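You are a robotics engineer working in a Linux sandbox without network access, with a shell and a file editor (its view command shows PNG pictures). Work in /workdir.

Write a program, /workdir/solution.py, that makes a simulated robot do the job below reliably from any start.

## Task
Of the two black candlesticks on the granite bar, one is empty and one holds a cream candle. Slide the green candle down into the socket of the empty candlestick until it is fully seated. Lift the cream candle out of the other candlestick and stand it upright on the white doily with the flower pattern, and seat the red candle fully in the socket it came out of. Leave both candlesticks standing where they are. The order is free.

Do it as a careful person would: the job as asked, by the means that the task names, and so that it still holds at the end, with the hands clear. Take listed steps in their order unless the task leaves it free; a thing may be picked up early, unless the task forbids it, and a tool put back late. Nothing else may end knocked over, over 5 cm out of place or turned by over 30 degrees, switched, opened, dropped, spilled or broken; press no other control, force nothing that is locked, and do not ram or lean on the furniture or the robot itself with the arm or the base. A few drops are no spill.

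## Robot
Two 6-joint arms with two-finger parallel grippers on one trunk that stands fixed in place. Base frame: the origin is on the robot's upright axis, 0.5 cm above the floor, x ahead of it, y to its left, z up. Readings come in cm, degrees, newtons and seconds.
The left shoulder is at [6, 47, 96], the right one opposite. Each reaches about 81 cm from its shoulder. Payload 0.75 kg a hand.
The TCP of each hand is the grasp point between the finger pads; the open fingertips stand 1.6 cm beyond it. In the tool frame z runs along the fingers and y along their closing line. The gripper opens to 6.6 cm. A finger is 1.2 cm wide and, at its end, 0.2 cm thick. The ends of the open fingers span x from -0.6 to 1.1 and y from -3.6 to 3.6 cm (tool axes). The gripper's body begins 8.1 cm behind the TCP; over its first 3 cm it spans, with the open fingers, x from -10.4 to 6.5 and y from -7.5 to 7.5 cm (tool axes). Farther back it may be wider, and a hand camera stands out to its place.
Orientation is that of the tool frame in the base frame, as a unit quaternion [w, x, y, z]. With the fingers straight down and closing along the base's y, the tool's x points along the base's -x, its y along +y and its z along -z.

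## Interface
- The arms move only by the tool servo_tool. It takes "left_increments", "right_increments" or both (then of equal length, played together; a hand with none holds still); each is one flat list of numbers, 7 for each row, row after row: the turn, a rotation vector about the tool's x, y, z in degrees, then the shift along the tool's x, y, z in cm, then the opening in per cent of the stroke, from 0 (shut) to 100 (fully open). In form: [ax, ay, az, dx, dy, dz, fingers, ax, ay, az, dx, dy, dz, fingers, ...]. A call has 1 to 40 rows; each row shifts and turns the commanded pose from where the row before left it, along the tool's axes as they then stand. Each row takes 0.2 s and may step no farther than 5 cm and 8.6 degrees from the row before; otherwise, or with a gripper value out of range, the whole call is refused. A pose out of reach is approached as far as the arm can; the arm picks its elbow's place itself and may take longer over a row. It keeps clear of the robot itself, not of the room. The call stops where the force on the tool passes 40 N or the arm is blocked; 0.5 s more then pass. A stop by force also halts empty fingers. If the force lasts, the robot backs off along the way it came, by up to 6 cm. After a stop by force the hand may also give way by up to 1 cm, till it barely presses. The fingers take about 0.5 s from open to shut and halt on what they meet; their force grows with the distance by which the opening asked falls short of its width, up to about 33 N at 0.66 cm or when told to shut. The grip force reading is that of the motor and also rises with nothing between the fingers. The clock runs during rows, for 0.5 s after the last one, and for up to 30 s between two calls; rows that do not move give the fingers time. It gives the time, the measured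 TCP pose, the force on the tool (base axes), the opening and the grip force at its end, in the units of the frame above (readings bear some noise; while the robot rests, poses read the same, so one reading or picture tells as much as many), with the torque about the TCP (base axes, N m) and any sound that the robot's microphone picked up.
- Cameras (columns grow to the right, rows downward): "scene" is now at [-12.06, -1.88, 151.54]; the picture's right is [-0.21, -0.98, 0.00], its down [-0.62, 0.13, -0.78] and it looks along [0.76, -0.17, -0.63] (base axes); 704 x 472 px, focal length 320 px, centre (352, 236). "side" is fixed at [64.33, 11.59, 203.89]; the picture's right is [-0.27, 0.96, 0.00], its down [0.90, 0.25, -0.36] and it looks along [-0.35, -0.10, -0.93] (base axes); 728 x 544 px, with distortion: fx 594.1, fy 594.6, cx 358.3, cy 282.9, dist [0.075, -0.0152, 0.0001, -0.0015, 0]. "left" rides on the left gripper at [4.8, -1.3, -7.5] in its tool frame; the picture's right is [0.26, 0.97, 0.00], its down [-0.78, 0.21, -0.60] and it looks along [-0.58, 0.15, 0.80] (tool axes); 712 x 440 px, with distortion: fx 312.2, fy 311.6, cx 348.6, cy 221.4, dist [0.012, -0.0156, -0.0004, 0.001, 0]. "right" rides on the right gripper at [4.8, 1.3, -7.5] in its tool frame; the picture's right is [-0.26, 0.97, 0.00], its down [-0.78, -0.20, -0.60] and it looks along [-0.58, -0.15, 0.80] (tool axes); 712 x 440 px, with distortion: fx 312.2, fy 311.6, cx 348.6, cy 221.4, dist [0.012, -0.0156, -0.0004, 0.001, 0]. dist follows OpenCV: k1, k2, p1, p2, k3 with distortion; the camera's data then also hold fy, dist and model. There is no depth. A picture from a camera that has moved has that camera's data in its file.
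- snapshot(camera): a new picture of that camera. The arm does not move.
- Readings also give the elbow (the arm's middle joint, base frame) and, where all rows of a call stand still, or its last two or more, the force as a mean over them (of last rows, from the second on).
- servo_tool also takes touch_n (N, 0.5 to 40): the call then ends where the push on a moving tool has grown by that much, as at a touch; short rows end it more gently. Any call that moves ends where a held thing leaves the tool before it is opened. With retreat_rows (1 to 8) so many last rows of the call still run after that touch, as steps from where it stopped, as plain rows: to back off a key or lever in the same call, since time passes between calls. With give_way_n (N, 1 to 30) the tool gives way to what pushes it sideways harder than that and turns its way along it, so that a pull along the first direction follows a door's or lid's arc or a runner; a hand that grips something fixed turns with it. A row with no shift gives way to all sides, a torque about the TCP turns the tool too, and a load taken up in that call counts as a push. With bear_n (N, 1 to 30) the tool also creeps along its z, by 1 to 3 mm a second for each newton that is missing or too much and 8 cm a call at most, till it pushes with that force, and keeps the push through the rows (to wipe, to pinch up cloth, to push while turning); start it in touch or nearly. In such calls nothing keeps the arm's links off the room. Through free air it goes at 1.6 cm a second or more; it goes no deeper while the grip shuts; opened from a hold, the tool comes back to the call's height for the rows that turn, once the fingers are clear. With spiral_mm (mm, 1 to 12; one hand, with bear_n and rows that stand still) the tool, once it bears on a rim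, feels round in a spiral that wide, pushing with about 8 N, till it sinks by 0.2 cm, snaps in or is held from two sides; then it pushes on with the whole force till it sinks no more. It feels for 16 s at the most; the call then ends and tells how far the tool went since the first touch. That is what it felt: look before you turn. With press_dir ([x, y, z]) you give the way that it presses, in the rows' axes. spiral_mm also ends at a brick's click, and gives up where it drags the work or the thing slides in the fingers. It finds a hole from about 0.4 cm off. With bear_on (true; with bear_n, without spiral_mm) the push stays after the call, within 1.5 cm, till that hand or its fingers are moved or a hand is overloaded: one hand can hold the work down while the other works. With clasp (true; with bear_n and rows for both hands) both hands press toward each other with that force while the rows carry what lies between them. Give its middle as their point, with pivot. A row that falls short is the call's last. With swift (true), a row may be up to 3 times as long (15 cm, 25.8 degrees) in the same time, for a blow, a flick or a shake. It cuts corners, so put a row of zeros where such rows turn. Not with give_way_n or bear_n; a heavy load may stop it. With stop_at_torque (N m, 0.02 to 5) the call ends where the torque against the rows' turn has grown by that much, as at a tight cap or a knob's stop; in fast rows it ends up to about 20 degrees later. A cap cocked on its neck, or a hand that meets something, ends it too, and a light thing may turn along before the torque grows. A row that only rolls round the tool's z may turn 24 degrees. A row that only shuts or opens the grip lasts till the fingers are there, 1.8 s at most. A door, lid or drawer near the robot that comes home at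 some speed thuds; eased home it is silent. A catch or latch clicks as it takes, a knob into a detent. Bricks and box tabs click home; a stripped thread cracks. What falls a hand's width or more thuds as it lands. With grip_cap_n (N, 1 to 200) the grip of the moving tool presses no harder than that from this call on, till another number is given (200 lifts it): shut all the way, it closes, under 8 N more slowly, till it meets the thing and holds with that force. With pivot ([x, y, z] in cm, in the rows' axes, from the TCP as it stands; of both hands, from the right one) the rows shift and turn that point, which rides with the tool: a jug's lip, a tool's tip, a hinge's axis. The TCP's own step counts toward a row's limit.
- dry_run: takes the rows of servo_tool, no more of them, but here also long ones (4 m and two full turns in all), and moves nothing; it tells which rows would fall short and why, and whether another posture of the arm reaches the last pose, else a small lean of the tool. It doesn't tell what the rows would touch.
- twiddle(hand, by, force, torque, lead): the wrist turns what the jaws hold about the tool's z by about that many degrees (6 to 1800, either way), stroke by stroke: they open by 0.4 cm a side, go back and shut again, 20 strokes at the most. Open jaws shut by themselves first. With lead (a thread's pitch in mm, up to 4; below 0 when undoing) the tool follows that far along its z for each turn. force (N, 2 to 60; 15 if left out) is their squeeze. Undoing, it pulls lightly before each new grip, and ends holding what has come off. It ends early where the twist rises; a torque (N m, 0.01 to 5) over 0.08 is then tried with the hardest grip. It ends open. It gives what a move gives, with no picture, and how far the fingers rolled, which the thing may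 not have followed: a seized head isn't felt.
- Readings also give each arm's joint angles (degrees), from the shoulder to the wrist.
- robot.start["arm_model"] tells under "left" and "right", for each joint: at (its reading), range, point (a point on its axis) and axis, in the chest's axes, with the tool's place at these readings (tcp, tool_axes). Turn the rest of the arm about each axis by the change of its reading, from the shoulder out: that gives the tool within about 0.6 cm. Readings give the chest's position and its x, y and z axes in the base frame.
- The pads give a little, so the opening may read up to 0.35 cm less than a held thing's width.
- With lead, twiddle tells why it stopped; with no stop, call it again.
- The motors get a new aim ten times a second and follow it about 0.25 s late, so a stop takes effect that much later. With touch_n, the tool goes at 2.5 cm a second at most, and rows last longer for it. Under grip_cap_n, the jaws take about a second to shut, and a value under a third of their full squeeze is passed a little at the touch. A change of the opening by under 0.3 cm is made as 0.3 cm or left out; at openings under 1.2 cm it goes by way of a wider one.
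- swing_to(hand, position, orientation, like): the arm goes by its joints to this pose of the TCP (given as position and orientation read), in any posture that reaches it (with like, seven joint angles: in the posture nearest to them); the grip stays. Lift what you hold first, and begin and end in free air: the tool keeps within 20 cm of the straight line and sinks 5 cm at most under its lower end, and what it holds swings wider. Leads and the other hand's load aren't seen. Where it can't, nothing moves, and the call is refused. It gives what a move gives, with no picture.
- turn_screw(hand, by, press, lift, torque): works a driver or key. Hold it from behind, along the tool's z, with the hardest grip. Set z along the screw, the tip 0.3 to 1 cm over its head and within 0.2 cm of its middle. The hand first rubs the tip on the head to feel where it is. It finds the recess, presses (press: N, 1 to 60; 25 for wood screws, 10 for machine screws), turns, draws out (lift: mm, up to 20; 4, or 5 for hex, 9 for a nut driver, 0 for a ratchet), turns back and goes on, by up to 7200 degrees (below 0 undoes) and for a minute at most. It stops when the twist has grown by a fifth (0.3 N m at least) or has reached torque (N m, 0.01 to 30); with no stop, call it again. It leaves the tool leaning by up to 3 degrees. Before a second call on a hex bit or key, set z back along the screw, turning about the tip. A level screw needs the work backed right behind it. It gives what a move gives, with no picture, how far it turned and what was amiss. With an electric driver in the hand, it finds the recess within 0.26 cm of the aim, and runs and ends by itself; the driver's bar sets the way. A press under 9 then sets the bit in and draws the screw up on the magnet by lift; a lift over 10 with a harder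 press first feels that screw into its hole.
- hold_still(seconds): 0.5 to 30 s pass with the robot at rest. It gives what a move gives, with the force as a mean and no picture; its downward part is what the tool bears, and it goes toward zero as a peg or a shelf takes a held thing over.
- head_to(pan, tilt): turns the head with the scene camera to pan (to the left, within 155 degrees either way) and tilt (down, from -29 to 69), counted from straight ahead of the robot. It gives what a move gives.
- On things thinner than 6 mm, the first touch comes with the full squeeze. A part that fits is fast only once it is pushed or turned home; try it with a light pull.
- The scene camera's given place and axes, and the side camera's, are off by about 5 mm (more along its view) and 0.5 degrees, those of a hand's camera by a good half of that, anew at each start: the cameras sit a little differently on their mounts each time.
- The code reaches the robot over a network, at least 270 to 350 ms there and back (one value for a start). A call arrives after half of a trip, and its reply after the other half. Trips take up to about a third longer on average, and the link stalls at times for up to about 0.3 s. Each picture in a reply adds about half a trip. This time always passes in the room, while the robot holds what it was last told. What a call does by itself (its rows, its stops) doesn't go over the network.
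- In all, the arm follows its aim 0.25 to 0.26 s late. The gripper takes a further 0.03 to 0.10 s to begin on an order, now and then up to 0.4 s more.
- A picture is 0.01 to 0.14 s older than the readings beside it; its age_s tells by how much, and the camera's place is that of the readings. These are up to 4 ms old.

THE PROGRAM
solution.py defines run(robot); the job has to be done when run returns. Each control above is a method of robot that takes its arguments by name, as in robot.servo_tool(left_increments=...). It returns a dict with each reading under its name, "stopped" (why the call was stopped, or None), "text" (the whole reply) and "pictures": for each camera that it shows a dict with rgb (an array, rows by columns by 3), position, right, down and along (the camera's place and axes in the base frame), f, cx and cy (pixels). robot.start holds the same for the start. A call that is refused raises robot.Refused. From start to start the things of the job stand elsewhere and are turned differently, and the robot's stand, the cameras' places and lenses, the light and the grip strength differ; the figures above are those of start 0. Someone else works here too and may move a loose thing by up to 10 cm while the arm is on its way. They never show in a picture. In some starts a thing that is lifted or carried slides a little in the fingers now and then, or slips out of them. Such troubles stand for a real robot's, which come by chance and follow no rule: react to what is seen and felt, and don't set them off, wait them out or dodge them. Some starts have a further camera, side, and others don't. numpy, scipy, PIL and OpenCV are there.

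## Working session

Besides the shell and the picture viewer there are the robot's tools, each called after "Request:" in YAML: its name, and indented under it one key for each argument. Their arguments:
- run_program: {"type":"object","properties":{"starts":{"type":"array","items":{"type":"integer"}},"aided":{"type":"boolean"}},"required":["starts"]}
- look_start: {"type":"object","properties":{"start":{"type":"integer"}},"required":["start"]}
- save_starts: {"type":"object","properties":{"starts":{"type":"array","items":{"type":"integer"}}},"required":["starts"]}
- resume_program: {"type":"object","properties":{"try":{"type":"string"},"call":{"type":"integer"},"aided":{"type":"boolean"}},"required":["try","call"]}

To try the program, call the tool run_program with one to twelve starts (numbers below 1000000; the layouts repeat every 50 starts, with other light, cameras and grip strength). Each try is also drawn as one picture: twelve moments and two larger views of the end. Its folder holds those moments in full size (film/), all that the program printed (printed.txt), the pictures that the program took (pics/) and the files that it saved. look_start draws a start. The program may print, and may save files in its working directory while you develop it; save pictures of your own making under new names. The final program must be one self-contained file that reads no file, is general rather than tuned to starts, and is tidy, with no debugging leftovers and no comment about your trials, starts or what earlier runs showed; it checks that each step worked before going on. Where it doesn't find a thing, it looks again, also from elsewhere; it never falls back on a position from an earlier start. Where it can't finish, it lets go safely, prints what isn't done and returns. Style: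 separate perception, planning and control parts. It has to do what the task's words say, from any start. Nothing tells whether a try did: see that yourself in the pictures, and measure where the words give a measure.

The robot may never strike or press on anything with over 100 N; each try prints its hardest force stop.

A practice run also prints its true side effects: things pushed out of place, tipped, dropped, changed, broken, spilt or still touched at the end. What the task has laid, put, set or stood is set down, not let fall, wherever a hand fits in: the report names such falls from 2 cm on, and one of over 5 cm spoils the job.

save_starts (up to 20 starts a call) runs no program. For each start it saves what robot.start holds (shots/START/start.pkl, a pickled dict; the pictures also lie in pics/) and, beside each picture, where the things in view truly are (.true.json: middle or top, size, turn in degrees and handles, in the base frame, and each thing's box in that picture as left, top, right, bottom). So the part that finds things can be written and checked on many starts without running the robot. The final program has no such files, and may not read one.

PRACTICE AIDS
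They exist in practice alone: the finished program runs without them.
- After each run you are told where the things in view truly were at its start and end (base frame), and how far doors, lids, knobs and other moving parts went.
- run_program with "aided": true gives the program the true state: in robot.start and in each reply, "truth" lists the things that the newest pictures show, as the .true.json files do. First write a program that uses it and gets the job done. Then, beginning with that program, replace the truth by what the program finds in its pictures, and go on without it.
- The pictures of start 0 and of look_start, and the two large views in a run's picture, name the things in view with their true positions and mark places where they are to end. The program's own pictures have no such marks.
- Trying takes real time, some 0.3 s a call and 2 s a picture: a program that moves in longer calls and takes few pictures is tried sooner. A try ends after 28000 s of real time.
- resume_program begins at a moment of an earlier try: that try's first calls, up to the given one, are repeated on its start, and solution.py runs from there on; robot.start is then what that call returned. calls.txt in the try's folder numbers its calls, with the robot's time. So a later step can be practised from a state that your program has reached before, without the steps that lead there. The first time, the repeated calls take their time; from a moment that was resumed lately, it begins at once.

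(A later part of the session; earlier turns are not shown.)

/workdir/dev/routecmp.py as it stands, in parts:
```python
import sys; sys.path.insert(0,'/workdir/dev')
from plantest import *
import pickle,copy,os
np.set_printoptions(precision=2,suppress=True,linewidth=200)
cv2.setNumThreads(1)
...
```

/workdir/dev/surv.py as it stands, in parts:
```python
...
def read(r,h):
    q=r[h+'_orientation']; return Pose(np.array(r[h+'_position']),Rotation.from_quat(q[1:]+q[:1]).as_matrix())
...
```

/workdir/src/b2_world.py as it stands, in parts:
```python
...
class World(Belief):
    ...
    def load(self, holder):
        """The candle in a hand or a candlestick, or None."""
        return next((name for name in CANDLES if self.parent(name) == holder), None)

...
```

View /workdir/dev/m.png

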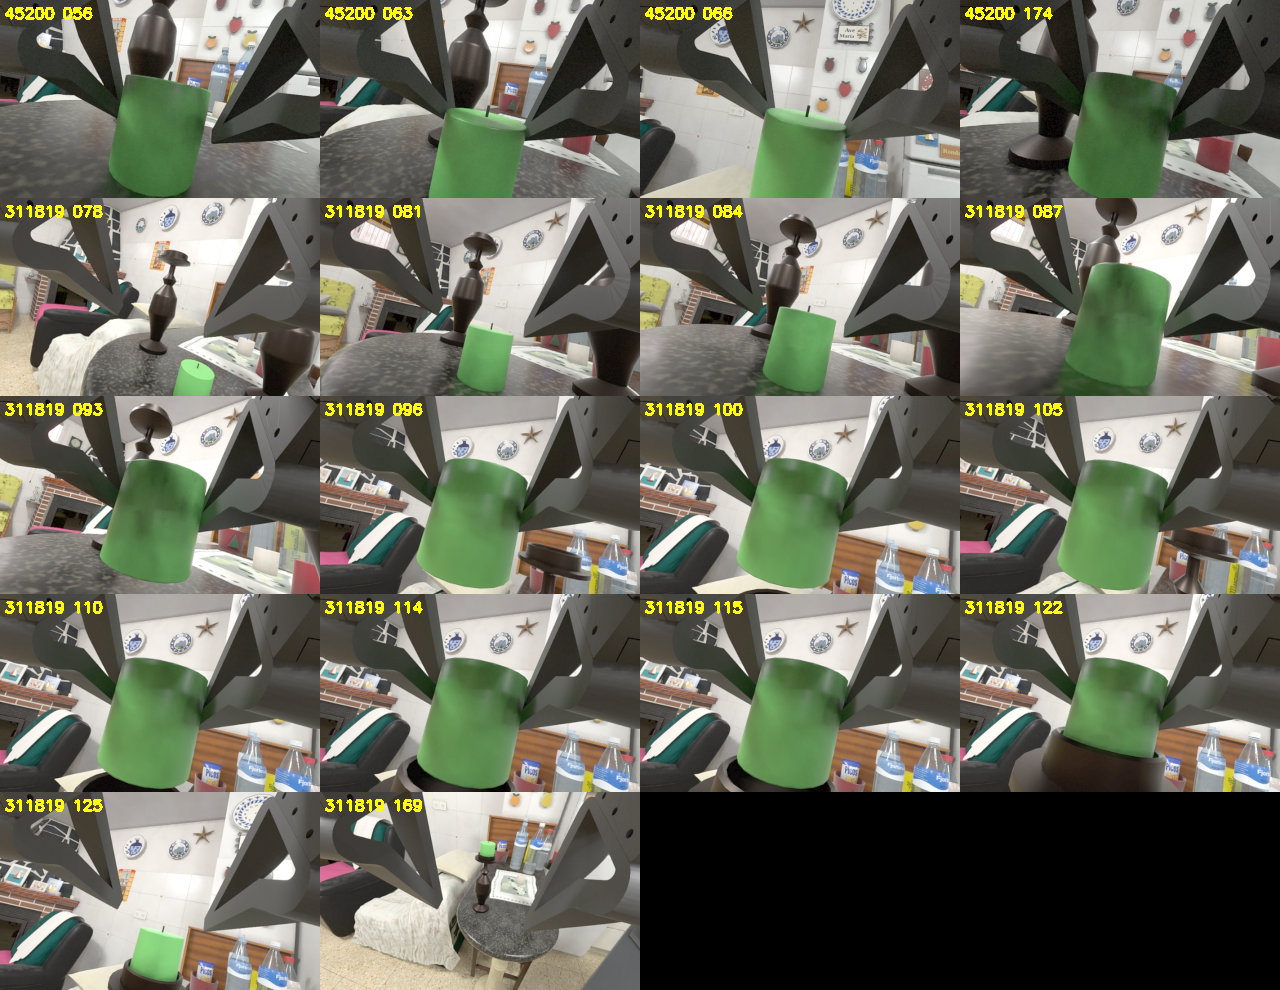

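```bash
cd /workdir && md5sum solution.py old/v7/solution.py; wc -l solution.py src/*.py; ls; cat dev/endcrops.py; cat dev/build.sh
```

```text
14012b7e8cb81011499b0dbab1151488  solution.py
14012b7e8cb81011499b0dbab1151488  old/v7/solution.py
  1518 solution.py
   183 src/a_head.py
   256 src/b1_view.py
   430 src/b2_world.py
   263 src/c_plan.py
   386 src/d_control.py
   111 src/z_dev.py
  3147 total
dev
old
pics
runs
shots
solution.py
src
start0
import json, glob, os, numpy as np, cv2
ends = {
581187: [(59.2,20.5,115.9),(69.3,-17.3,90.8),(41.8,-3.3,115.9)],
422064: [(52.8,11.4,114.4),(73.1,-21.4,89.3),(41.0,-10.7,114.4)],
849146: [(51.0,7.8,114.0),(71.2,-21.7,88.8),(44.0,-6.3,114.0)],
971124: [(43.2,19.8,115.5),(64.5,-14.1,90.4),(39.5,3.6,115.5)],
272111: [(49.4,9.4,114.3),(70.1,-20.9,89.1),(36.0,-8.5,114.3)],
872071: [(56.0,14.2,115.0),(71.3,-20.5,89.9),(43.4,-8.4,115.0)],
599059: [(49.1,5.8,114.1),(69.0,-21.2,89.0),(41.2,-6.7,114.1)],
961585: [(59.4,18.1,114.7),(69.8,-20.5,89.5),(42.5,-5.6,114.7)],
477782: [(58.5,15.6,115.8),(69.8,-17.5,90.7),(31.6,-6.6,115.8)],
565466: [(52.5,12.5,115.0),(67.3,-14.1,89.8),(30.2,0.6,115.0)],
767201: [(51.0,11.3,115.1),(74.3,-24.4,90.0),(44.1,-15.8,115.1)],
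199006: [(54.9,8.9,114.1),(69.1,-17.5,89.0),(34.4,2.7,114.1)]}
def crop(png, p, size=150):
    c = json.load(open(png[:-4]+'.json'))
    c = c.get('camera', c) if isinstance(c.get('camera'), dict) else c
    im = cv2.imread(png)
    d = np.array(p) - np.array(c['position'])
    z = d @ np.array(c['along'])
    u = c['cx'] + c['f'] * (d @ np.array(c['right'])) / z
    v = c['cy'] + c['f'] * (d @ np.array(c['down'])) / z
    r = abs(c['f'] * 7.0 / z)
    s = size / (2*r)
    M = np.array([[s,0,size/2-s*u],[0,s,size/2-s*v]])
    out = cv2.warpAffine(im, M, (size,size), flags=cv2.INTER_CUBIC)
    if np.array(c['down'])[2] > 0: out = out[::-1, ::-1].copy()
    return out
rows=[]
for s,ps in ends.items():
    d=f'runs/034_start{s}/pics'
    last=lambda cam: sorted(glob.glob(f'{d}/*_{cam}.png'))[-1]
    row=[crop(last('scene'),ps[0]),crop(last('left'),ps[0]),crop(last('scene'),ps[2]),crop(last('right'),ps[2]),
         crop(last('scene'),ps[1]),crop(last('right'),ps[1]),crop(last('left'),ps[1])]
    row=np.hstack(row); cv2.putText(row,str(s),(3,16),0,0.6,(0,255,255),2); rows.append(row)
cv2.imwrite('dev/end_a.png',np.vstack(rows[:6])); cv2.imwrite('dev/end_b.png',np.vstack(rows[6:]))
cd /workdir; cat src/a_head.py src/b1_view.py src/b2_world.py src/c_plan.py src/d_control.py > solution.py
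if [ "$1" != final ]; then cat src/z_dev.py >> solution.py; echo "NOSIDE, INJECT = ${1:-0}, ${2:-0}" >> solution.py; fi
python3 -c "import solution"; rm -rf __pycache__; wc -l solution.py
```

```bash
cd /workdir && cat src/d_control.py
```

```text
# -------------------------------------------------------------------- control

class Setback(Exception):
    """A step didn't go as planned."""


def tool_reading(reply, side):
    w, x, y, z = reply[side + "_orientation"]
    return Pose(np.array(reply[side + "_position"], float), Rotation.from_quat([x, y, z, w]).as_matrix())


class Arm:
    """Moves one hand to true poses. Each joint's command leads it by the slack that friction leaves."""

    def __init__(self, robot, world, side):
        self.robot, self.world, self.side, self.link = robot, world, side, world.links[side]
        self.command = tool_reading(robot.start, side)
        self.bias, self.ways = np.zeros(6), np.zeros(6)
        self.fingers = 100.0
        self.note(robot.start)

    @property
    def pose(self):
        return self.world.pose(self.side)

    @property
    def holding(self):
        return self.fingers == 0 and self.world.openings[self.side] > 4.0

    def note(self, reply):
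        for side, link in self.world.links.items():
            self.world.note_arm(side, link.joints(tool_reading(reply, side)), reply[side + "_grip_width"])

    def send(self, aims):
        held, steps = self.holding, in_steps([self.command, *aims], 4.5, 8.0)
        for first in range(0, len(steps) - 1, 40):
            batch = steps[first:first + 41]
            changes = [before.inverse() @ after for before, after in zip(batch, batch[1:])]
            rows = [[*np.degrees(rotation_vector(change.R)), *change.p, self.fingers] for change in changes]
            reply = self.robot.servo_tool(**{self.side + "_increments": np.ravel(rows).tolist()})
            self.note(reply)
            self.command = batch[-1]
            if reply["stopped"]:
                self.command = tool_reading(reply, self.side)
                self.bias -= self.lead(self.pose)
                raise Setback(reply["stopped"])
        if held and self.fingers == 0 and not self.holding:
            raise Setback("the candle left the fingers")

    def lead(self, pose):
        reach = np.linalg.norm((pose.p - self.link.shoulder)[:2])
        slack = np.array([0.06, 0.021 * reach, 0.38, 0.2, 0.13, 0.1])
        return self.bias + np.radians(self.ways * slack - [0, 0.021 * reach, 0, 0, 0, 0])

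    def aim(self, before, joints):
        """The command that takes the true joints from one set of angles on to another."""
        self.ways = np.where(abs(joints - before) > np.radians(0.04), np.sign(joints - before), self.ways)
        offsets = self.world.x[self.world.slots[self.side]]
        return self.link.pose(joints - offsets + self.lead(self.link.pose(joints)))

    def move(self, poses, cm=2.0):
        """Goes through poses by straight lines, cm a row, and learns from what it falls short."""
        joints = [self.link.joints(step) for step in in_steps([self.pose, *poses], cm, 2.5 * cm)]
        aims = [self.aim(before, after) for before, after in zip(joints, joints[1:])]
        self.send(aims + aims[-1:])
        self.bias += 0.7 * np.clip(joints[-1] - self.link.joints(self.pose), -0.03, 0.03)

    def nudge(self, turns, rows=1):
        """Turns the joints on from their present command, so that its errors carry over unchanged."""
        joints, lead = self.link.joints(self.pose), self.lead(self.pose)
        self.aim(joints, joints + turns)
        command = self.link.joints(self.command) + self.lead(self.pose) - lead
        self.send([self.link.pose(command + turns * min(k / rows, 1)) for k in range(1, rows + 2)])

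    def trim(self, point, shift):
        """Shifts a point of the tool a little on the level, by the joints that have little friction."""
        joints, easy = self.link.joints(self.pose), np.eye(6)[[0, 3, 4]]
        levers = [(self.link.pose(joints + 1e-3 * turn).apply(point) - self.pose.apply(point)) / 1e-3 for turn in easy]
        rows = np.vstack([np.transpose(levers) * [[1], [1], [0.2]], 2.0 * np.eye(3)])
        self.nudge(np.linalg.lstsq(rows, np.r_[shift * [1, 1, 0.2], 0, 0, 0], rcond=None)[0] @ easy)

    def sink(self, cm):
        self.nudge(self.link.joints(self.pose.shifted(-cm * UP)) - self.link.joints(self.pose), 1 + int(cm / 0.25))

    def bring(self, place, within):
        """Brings the tool slowly to a place without turning it, and corrects what is left unless it is held back."""
        for moves in range(7):
            shift = place - self.pose.p
            if moves >= 2 and np.linalg.norm(shift) > 1.0:
                break
            if abs(shift[2]) > 0.3 or np.linalg.norm(shift[:2]) > 0.5:
                self.move([self.pose.shifted(shift)], 0.6)
            elif np.linalg.norm(shift[:2]) > within:
                self.trim(np.zeros(3), shift)
            else:
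                return
        if np.linalg.norm(place - self.pose.p) > 0.7:
            raise Setback("the hand doesn't get to its place")

    def touch_down(self, most):
        """Sinks in short steps until the hand stops following, then takes the push off again."""
        start = self.pose.p[2]
        for depth in np.arange(0.4, most + 0.4, 0.4):
            eased = self.command
            self.sink(0.4)
            if self.pose.p[2] > start - depth + 0.3:
                self.send([eased])
                return
        raise Setback("nothing bears the candle")

    def grip(self, shut):
        self.fingers = 0.0 if shut else 100.0
        self.send([self.command] * 3)


class Job:
    """Carries out the steps and checks each of them."""
    SLANTS = np.radians([46, 46, 38, 46, 54, 34])

    def __init__(self, robot):
        self.robot = robot
        self.world = World({side: Linkage(side, robot.start) for side in SIDES})
        self.arms = {side: Arm(robot, self.world, side) for side in SIDES}
        self.room_cameras = [camera for camera in ("scene", "side") if camera in robot.start["pictures"]]
        self.targets = {}

    def shoot(self, *cameras):
        return [self.world.shot(camera, self.robot.snapshot(camera=camera)["pictures"][camera]) for camera in cameras]

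    def look(self, *cameras, need=()):
        """Updates the world from new pictures, which have to show the things named in need."""
        seen = self.world.track(self.shoot(*cameras), need)
        for name in need:
            if name not in seen:
                if self.world.parent(name) not in SIDES:
                    self.world.lose(name)
                raise Setback(f"{name}: not seen where it should be")
        return seen

    def near_arms(self):
        """The arms whose hands are near the work, the nearer first. A hand that is far from it is left alone."""
        spans = {side: np.linalg.norm((arm.pose.p - self.world.centre())[:2]) for side, arm in self.arms.items()}
        return [self.arms[side] for side in sorted(SIDES, key=spans.get) if spans[side] < 66]

    def survey(self, names):
        """Finds those of the named things that are missing, from more and more viewpoints.

        The last viewpoint is far out, and safe only once the doily tells where the bottles and the fridge are.
        """
        world = self.world
        if world.missing(names):
            world.survey(self.shoot(*self.room_cameras))
        for k in range(3):
            for arm in self.near_arms():
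                if world.missing(names) and not arm.holding and (k < 2 or "doily" in world):
                    self.make_way(arm.side)
                    self.attempt(self.travel, arm, vantages(world, arm.side)[k])
                    self.look_around(arm)

    def look_around(self, arm):
        shots = self.shoot(arm.side, *self.room_cameras)
        self.world.track(shots)
        self.world.survey(shots)

    def travel(self, arm, end, short=0.0):
        """Goes by a clear way toward a pose, and halts short of it by that many cm."""
        risk, poses = Router(self.world, arm.side).route(arm.pose, end)
        if risk > TOO_RISKY:
            raise Setback(f"no clear way for the {arm.side} hand")
        if short:
            poses = list(takewhile(lambda pose: np.linalg.norm(pose.p - end.p) > short, in_steps(poses, 1.9, 4.9)))
        arm.move(poses)

    def make_way(self, side=None):
        """Parks the hands, but for one side's."""
        for arm in self.near_arms():
            rest = vantages(self.world, arm.side)[0]
            if arm.side != side and np.linalg.norm(arm.pose.p - rest.p) > 6:
                self.travel(arm, rest)

    def pick(self, colour, plan):
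        world, arm = self.world, self.arms[plan.side]

        def grasp(back):
            pose = world.pose(colour)
            turn = turn_between(plan.source.R[:, 2], pose.R[:, 2])
            if np.linalg.norm(pose.p - plan.source.p) > 2.0 or np.linalg.norm(turn) > np.radians(25):
                raise Setback(f"the {colour} candle isn't as planned for")
            R = rotation(turn) @ plan.take
            point = grip_point(pose, R)
            return Pose(point + needed_rise(world, world.parent(colour), point, R) * UP - back * R[:, 2], R)

        if np.linalg.norm(arm.pose.p - grasp(STAND_OFF).p) > 21:
            self.travel(arm, grasp(STAND_OFF), short=10)
            self.look(arm.side, "scene")
        self.travel(arm, grasp(STAND_OFF))
        self.look(arm.side, need=[colour])
        arm.move([grasp(4.5)], 1.0)
        self.look(arm.side, need=[colour])
        arm.bring(grasp(4.0).p, 0.2)
        arm.bring(grasp(-0.2).p, 0.3)
        self.look(arm.side)
        arm.bring(grasp(-0.2).p, 0.2)
        arm.grip(True)
        if not 4.0 < world.openings[arm.side] < 6.0:
            arm.grip(False)
            raise Setback(f"the fingers missed the {colour} candle")
        from_bar = world.parent(colour) == "bar"
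        world.hold(colour, arm.side)
        start, width = arm.pose, world.openings[arm.side]
        for height in (0.7, 2.0, LIFT):
            arm.move([start.shifted(height * UP)], 0.5)
        is_firm = colour in self.look(arm.side) and abs(world.openings[arm.side] - width) < 0.3
        if from_bar and not is_firm:
            arm.touch_down(LIFT + 1)
            arm.grip(False)
            raise Setback(f"the {colour} candle is slipping")

    def goal(self, plan):
        if plan.support not in STICKS:
            return plan.goal.p
        seat = self.world.pose(plan.support).apply(SEAT_H * UP)
        if np.linalg.norm(seat - plan.goal.p) > 2.0:
            raise Setback("the candlestick isn't where it was")
        return seat

    def offset(self, colour, plan):
        return self.world.pose(colour).p - self.goal(plan)

    def poise(self, colour, plan):
        """Sets the candle straight, just over its goal, and names what the hand's camera sees from there."""
        arm = self.arms[plan.side]
        arm.move([carrying_pose(self.world, colour, plan, self.goal(plan) + 3.0 * UP)], 0.5)
        arm.sink(max(self.offset(colour, plan)[2] - 2.3, 0.3))
        return self.look(arm.side, need=[colour])

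    def carry(self, colour, plan):
        """Brings the candle over its goal, and tells whether it is seen in the fingers."""
        self.travel(self.arms[plan.side], carrying_pose(self.world, colour, plan, self.goal(plan) + LIFT * UP))
        return colour in self.look(plan.side, "scene")

    def line_up(self, colour, plan):
        """Centres the candle over the socket while it sinks to just above the rim. Tells whether it is there."""
        arm = self.arms[plan.side]
        for _ in range(10):
            offset = self.offset(colour, plan)
            if np.linalg.norm(offset[:2]) > 0.7 or offset[2] < RIM_H - SEAT_H:
                break
            if np.linalg.norm(offset[:2]) > 0.11:
                arm.trim(self.world.relative(arm.side, colour).p, -offset * [1, 1, 0])
            elif offset[2] > 2.1:
                arm.sink(offset[2] - 1.8)
            else:
                self.look(arm.side, need=[colour])
                if np.linalg.norm(self.offset(colour, plan)[:2]) < 0.16:
                    break
        return np.linalg.norm(self.offset(colour, plan)[:2]) < 0.25

    def slide_in(self, colour, plan):
        """Slides the poised candle down to the socket's bottom, or poises it again. Tells whether it is seated."""
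        arm = self.arms[plan.side]
        for _ in range(2):
            if self.line_up(colour, plan):
                arm.sink(max(self.offset(colour, plan)[2] - 0.7, 0.1))
                arm.touch_down(2.0)
                self.look(arm.side)
                if is_seated(self.world, colour, plan.support):
                    return True
                print(f"Setback: the {colour} candle stops short of the socket's bottom")
            self.poise(colour, plan)
        return False

    def seat(self, colour, plan):
        """Seats the held candle. If the socket doesn't show under it, or is missed, it is viewed from the side."""
        arm, stick = self.arms[plan.side], plan.support
        in_view = bearing(plan.put)[1] > SHALLOW and self.carry(colour, plan) and stick in self.poise(colour, plan)
        if in_view and self.slide_in(colour, plan):
            return
        self.travel(arm, Router(self.world, arm.side).safest(socket_viewpoints(arm.link, self.goal(plan), plan.put)))
        self.look(arm.side, *self.room_cameras, need=[colour, stick])
        self.carry(colour, plan)
        self.poise(colour, plan)
        if not self.slide_in(colour, plan):
            raise Setback(f"the {colour} candle doesn't go into the socket")

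    def put(self, colour, plan):
        world, arm = self.world, self.arms[plan.side]
        if plan.support in STICKS:
            self.seat(colour, plan)
        else:
            if self.carry(colour, plan):
                self.poise(colour, plan)
                arm.sink(max(self.offset(colour, plan)[2] - 0.9, 0.1))
            arm.touch_down(self.offset(colour, plan)[2] + 2.0)
        arm.grip(False)
        world.rest(colour, plan.support, world.pose(colour).apply(MIDDLE), 0.5, plan.goal.R[:, 2])
        arm.move([arm.pose.shifted(-STAND_OFF * arm.pose.R[:, 2])], 0.8)
        self.look(arm.side, need=[colour])

    def transfer(self, colour, plan):
        self.make_way(plan.side)
        if self.world.parent(colour) != plan.side:
            self.pick(colour, plan)
        self.put(colour, plan)

    def attempt(self, step, *arguments):
        """Runs a step and tells whether it worked."""
        try:
            step(*arguments)
            return True
        except (Setback, self.robot.Refused) as setback:
            print("Setback:", setback)
            return False

    def recover(self):
        """Opens fingers that are shut on nothing, and looks for what they have lost."""
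        for arm in self.arms.values():
            colour = self.world.load(arm.side)
            if colour and not arm.holding:
                self.world.lose(colour)
            if not arm.holding and (colour or arm.fingers == 0):
                arm.grip(False)
                self.travel(arm, vantages(self.world, arm.side)[0])
                self.look_around(arm)

    def is_done(self, colour):
        if self.world.missing((colour, self.targets[colour])) or colour in self.world.fallen:
            return False
        if self.targets[colour] == "doily":
            return self.world.parent(colour) == "bar" and stands_on_doily(self.world, colour)
        return self.world.parent(colour) == self.targets[colour] and is_seated(self.world, colour, self.targets[colour])

    def place(self, colour):
        """Brings a candle to its target. If that keeps failing, sets it down on the bar."""
        world, target = self.world, self.targets[colour]
        needed = (colour, *STICKS, "doily")
        for slant in self.SLANTS:
            self.attempt(self.survey, needed)
            if self.is_done(colour) or world.missing(needed) or world.load(target) not in (None, colour):
                break
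            plan, was_held = plan_transfer(world, colour, target, slant), world.parent(colour) in SIDES
            if plan.cost > TOO_RISKY:
                print(f"For now there is no safe way to handle the {colour} candle.")
                break
            if not self.attempt(self.transfer, colour, plan):
                self.attempt(self.recover)
                if was_held:
                    self.set_aside(colour)
        self.set_aside(colour)

    def set_aside(self, colour):
        for slant in self.SLANTS[:3]:
            if self.world.parent(colour) in SIDES:
                if not self.attempt(self.transfer, colour, plan_transfer(self.world, colour, "bar", slant)):
                    self.attempt(self.recover)

    def inspect(self):
        """Takes the hands away and looks over the result."""
        self.make_way()
        shots = self.shoot(*(arm.side for arm in self.near_arms()), *self.room_cameras)
        seen = self.world.track(shots)
        self.world.find_bar_and_doily(shots)
        for colour in CANDLES:
            if colour in self.world and colour not in seen and self.world.tint_share(shots, colour) < 0.5:
                self.world.lose(colour)

    def run(self):
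        world = self.world
        self.attempt(self.survey, world.missing())
        if world.missing(("cream", *STICKS, "doily")):
            print("Nothing is done. Not found:", ", ".join(world.missing()))
            return
        full = world.parent("cream")
        self.targets = {"green": STICKS[1 - STICKS.index(full)], "cream": "doily", "red": full}
        for _ in range(3):
            for colour in CANDLES:
                self.place(colour)
            if self.attempt(self.inspect) and all(map(self.is_done, CANDLES)):
                print("Done: the green and red candles are seated and the cream one stands on the doily.")
                return
        undone = [f"the {colour} candle isn't in its place" for colour in CANDLES if not self.is_done(colour)]
        print("Not done:", "; ".join(undone) or "the hands aren't back at rest")


def run(robot):
    Job(robot).run()
```

```bash
cd /workdir && python3 - <<'E'
import re
s=open('dev/endcrops.py').read()
new='''import sys
RUN = sys.argv[1]
ends = {int(k): v for k, v in json.load(open(f'dev/ends_{RUN}.json')).items()}
'''
s=re.sub(r"ends = \{.*?\)\]\}\n", new, s, flags=re.S).replace("runs/034_start","runs/{RUN}_start")
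open('dev/endcrops.py','w').write(s)
import json
json.dump({45200:[(52.9,11.7,115.2),(70.8,-18.6,90.1),(36.3,-10.9,115.2)],583410:[(43.2,18.8,114.3),(63.9,-14.0,89.1),(31.7,-7.9,114.3)],688373:[(50.0,12.3,114.7),(69.1,-17.2,89.6),(41.0,-5.2,114.7)],520981:[(48.7,11.7,115.7),(71.0,-17.2,90.5),(37.3,-9.1,115.7)],103022:[(48.9,5.5,114.3),(72.2,-27.6,89.2),(43.1,-17.7,114.3)],10752:[(57.8,16.5,114.4),(72.2,-22.0,89.3),(43.8,-9.0,114.4)],76558:[(47.7,12.6,115.4),(69.0,-12.2,90.2),(38.6,-2.7,115.4)],998153:[(55.9,12.0,115.9),(67.8,-19.6,90.8),(35.3,-2.6,115.9)],252899:[(51.9,11.5,115.3),(63.5,-17.1,90.1),(40.6,2.0,115.3)],14220:[(56.2,15.4,114.0),(71.1,-18.4,88.9),(40.1,-0.3,114.0)],311819:[(63.2,12.2,115.2),(71.9,-24.1,90.1),(46.2,-8.8,115.2)],518451:[(51.1,11.1,115.5),(73.0,-25.7,90.4),(44.1,-15.7,115.5)]},open('dev/ends_037.json','w'))
E
python3 dev/endcrops.py 037; ls runs | tail -14
```

```text
036_start133
036_start145
037_start103022
037_start10752
037_start14220
037_start252899
037_start311819
037_start45200
037_start518451
037_start520981
037_start583410
037_start688373
037_start76558
037_start998153
```

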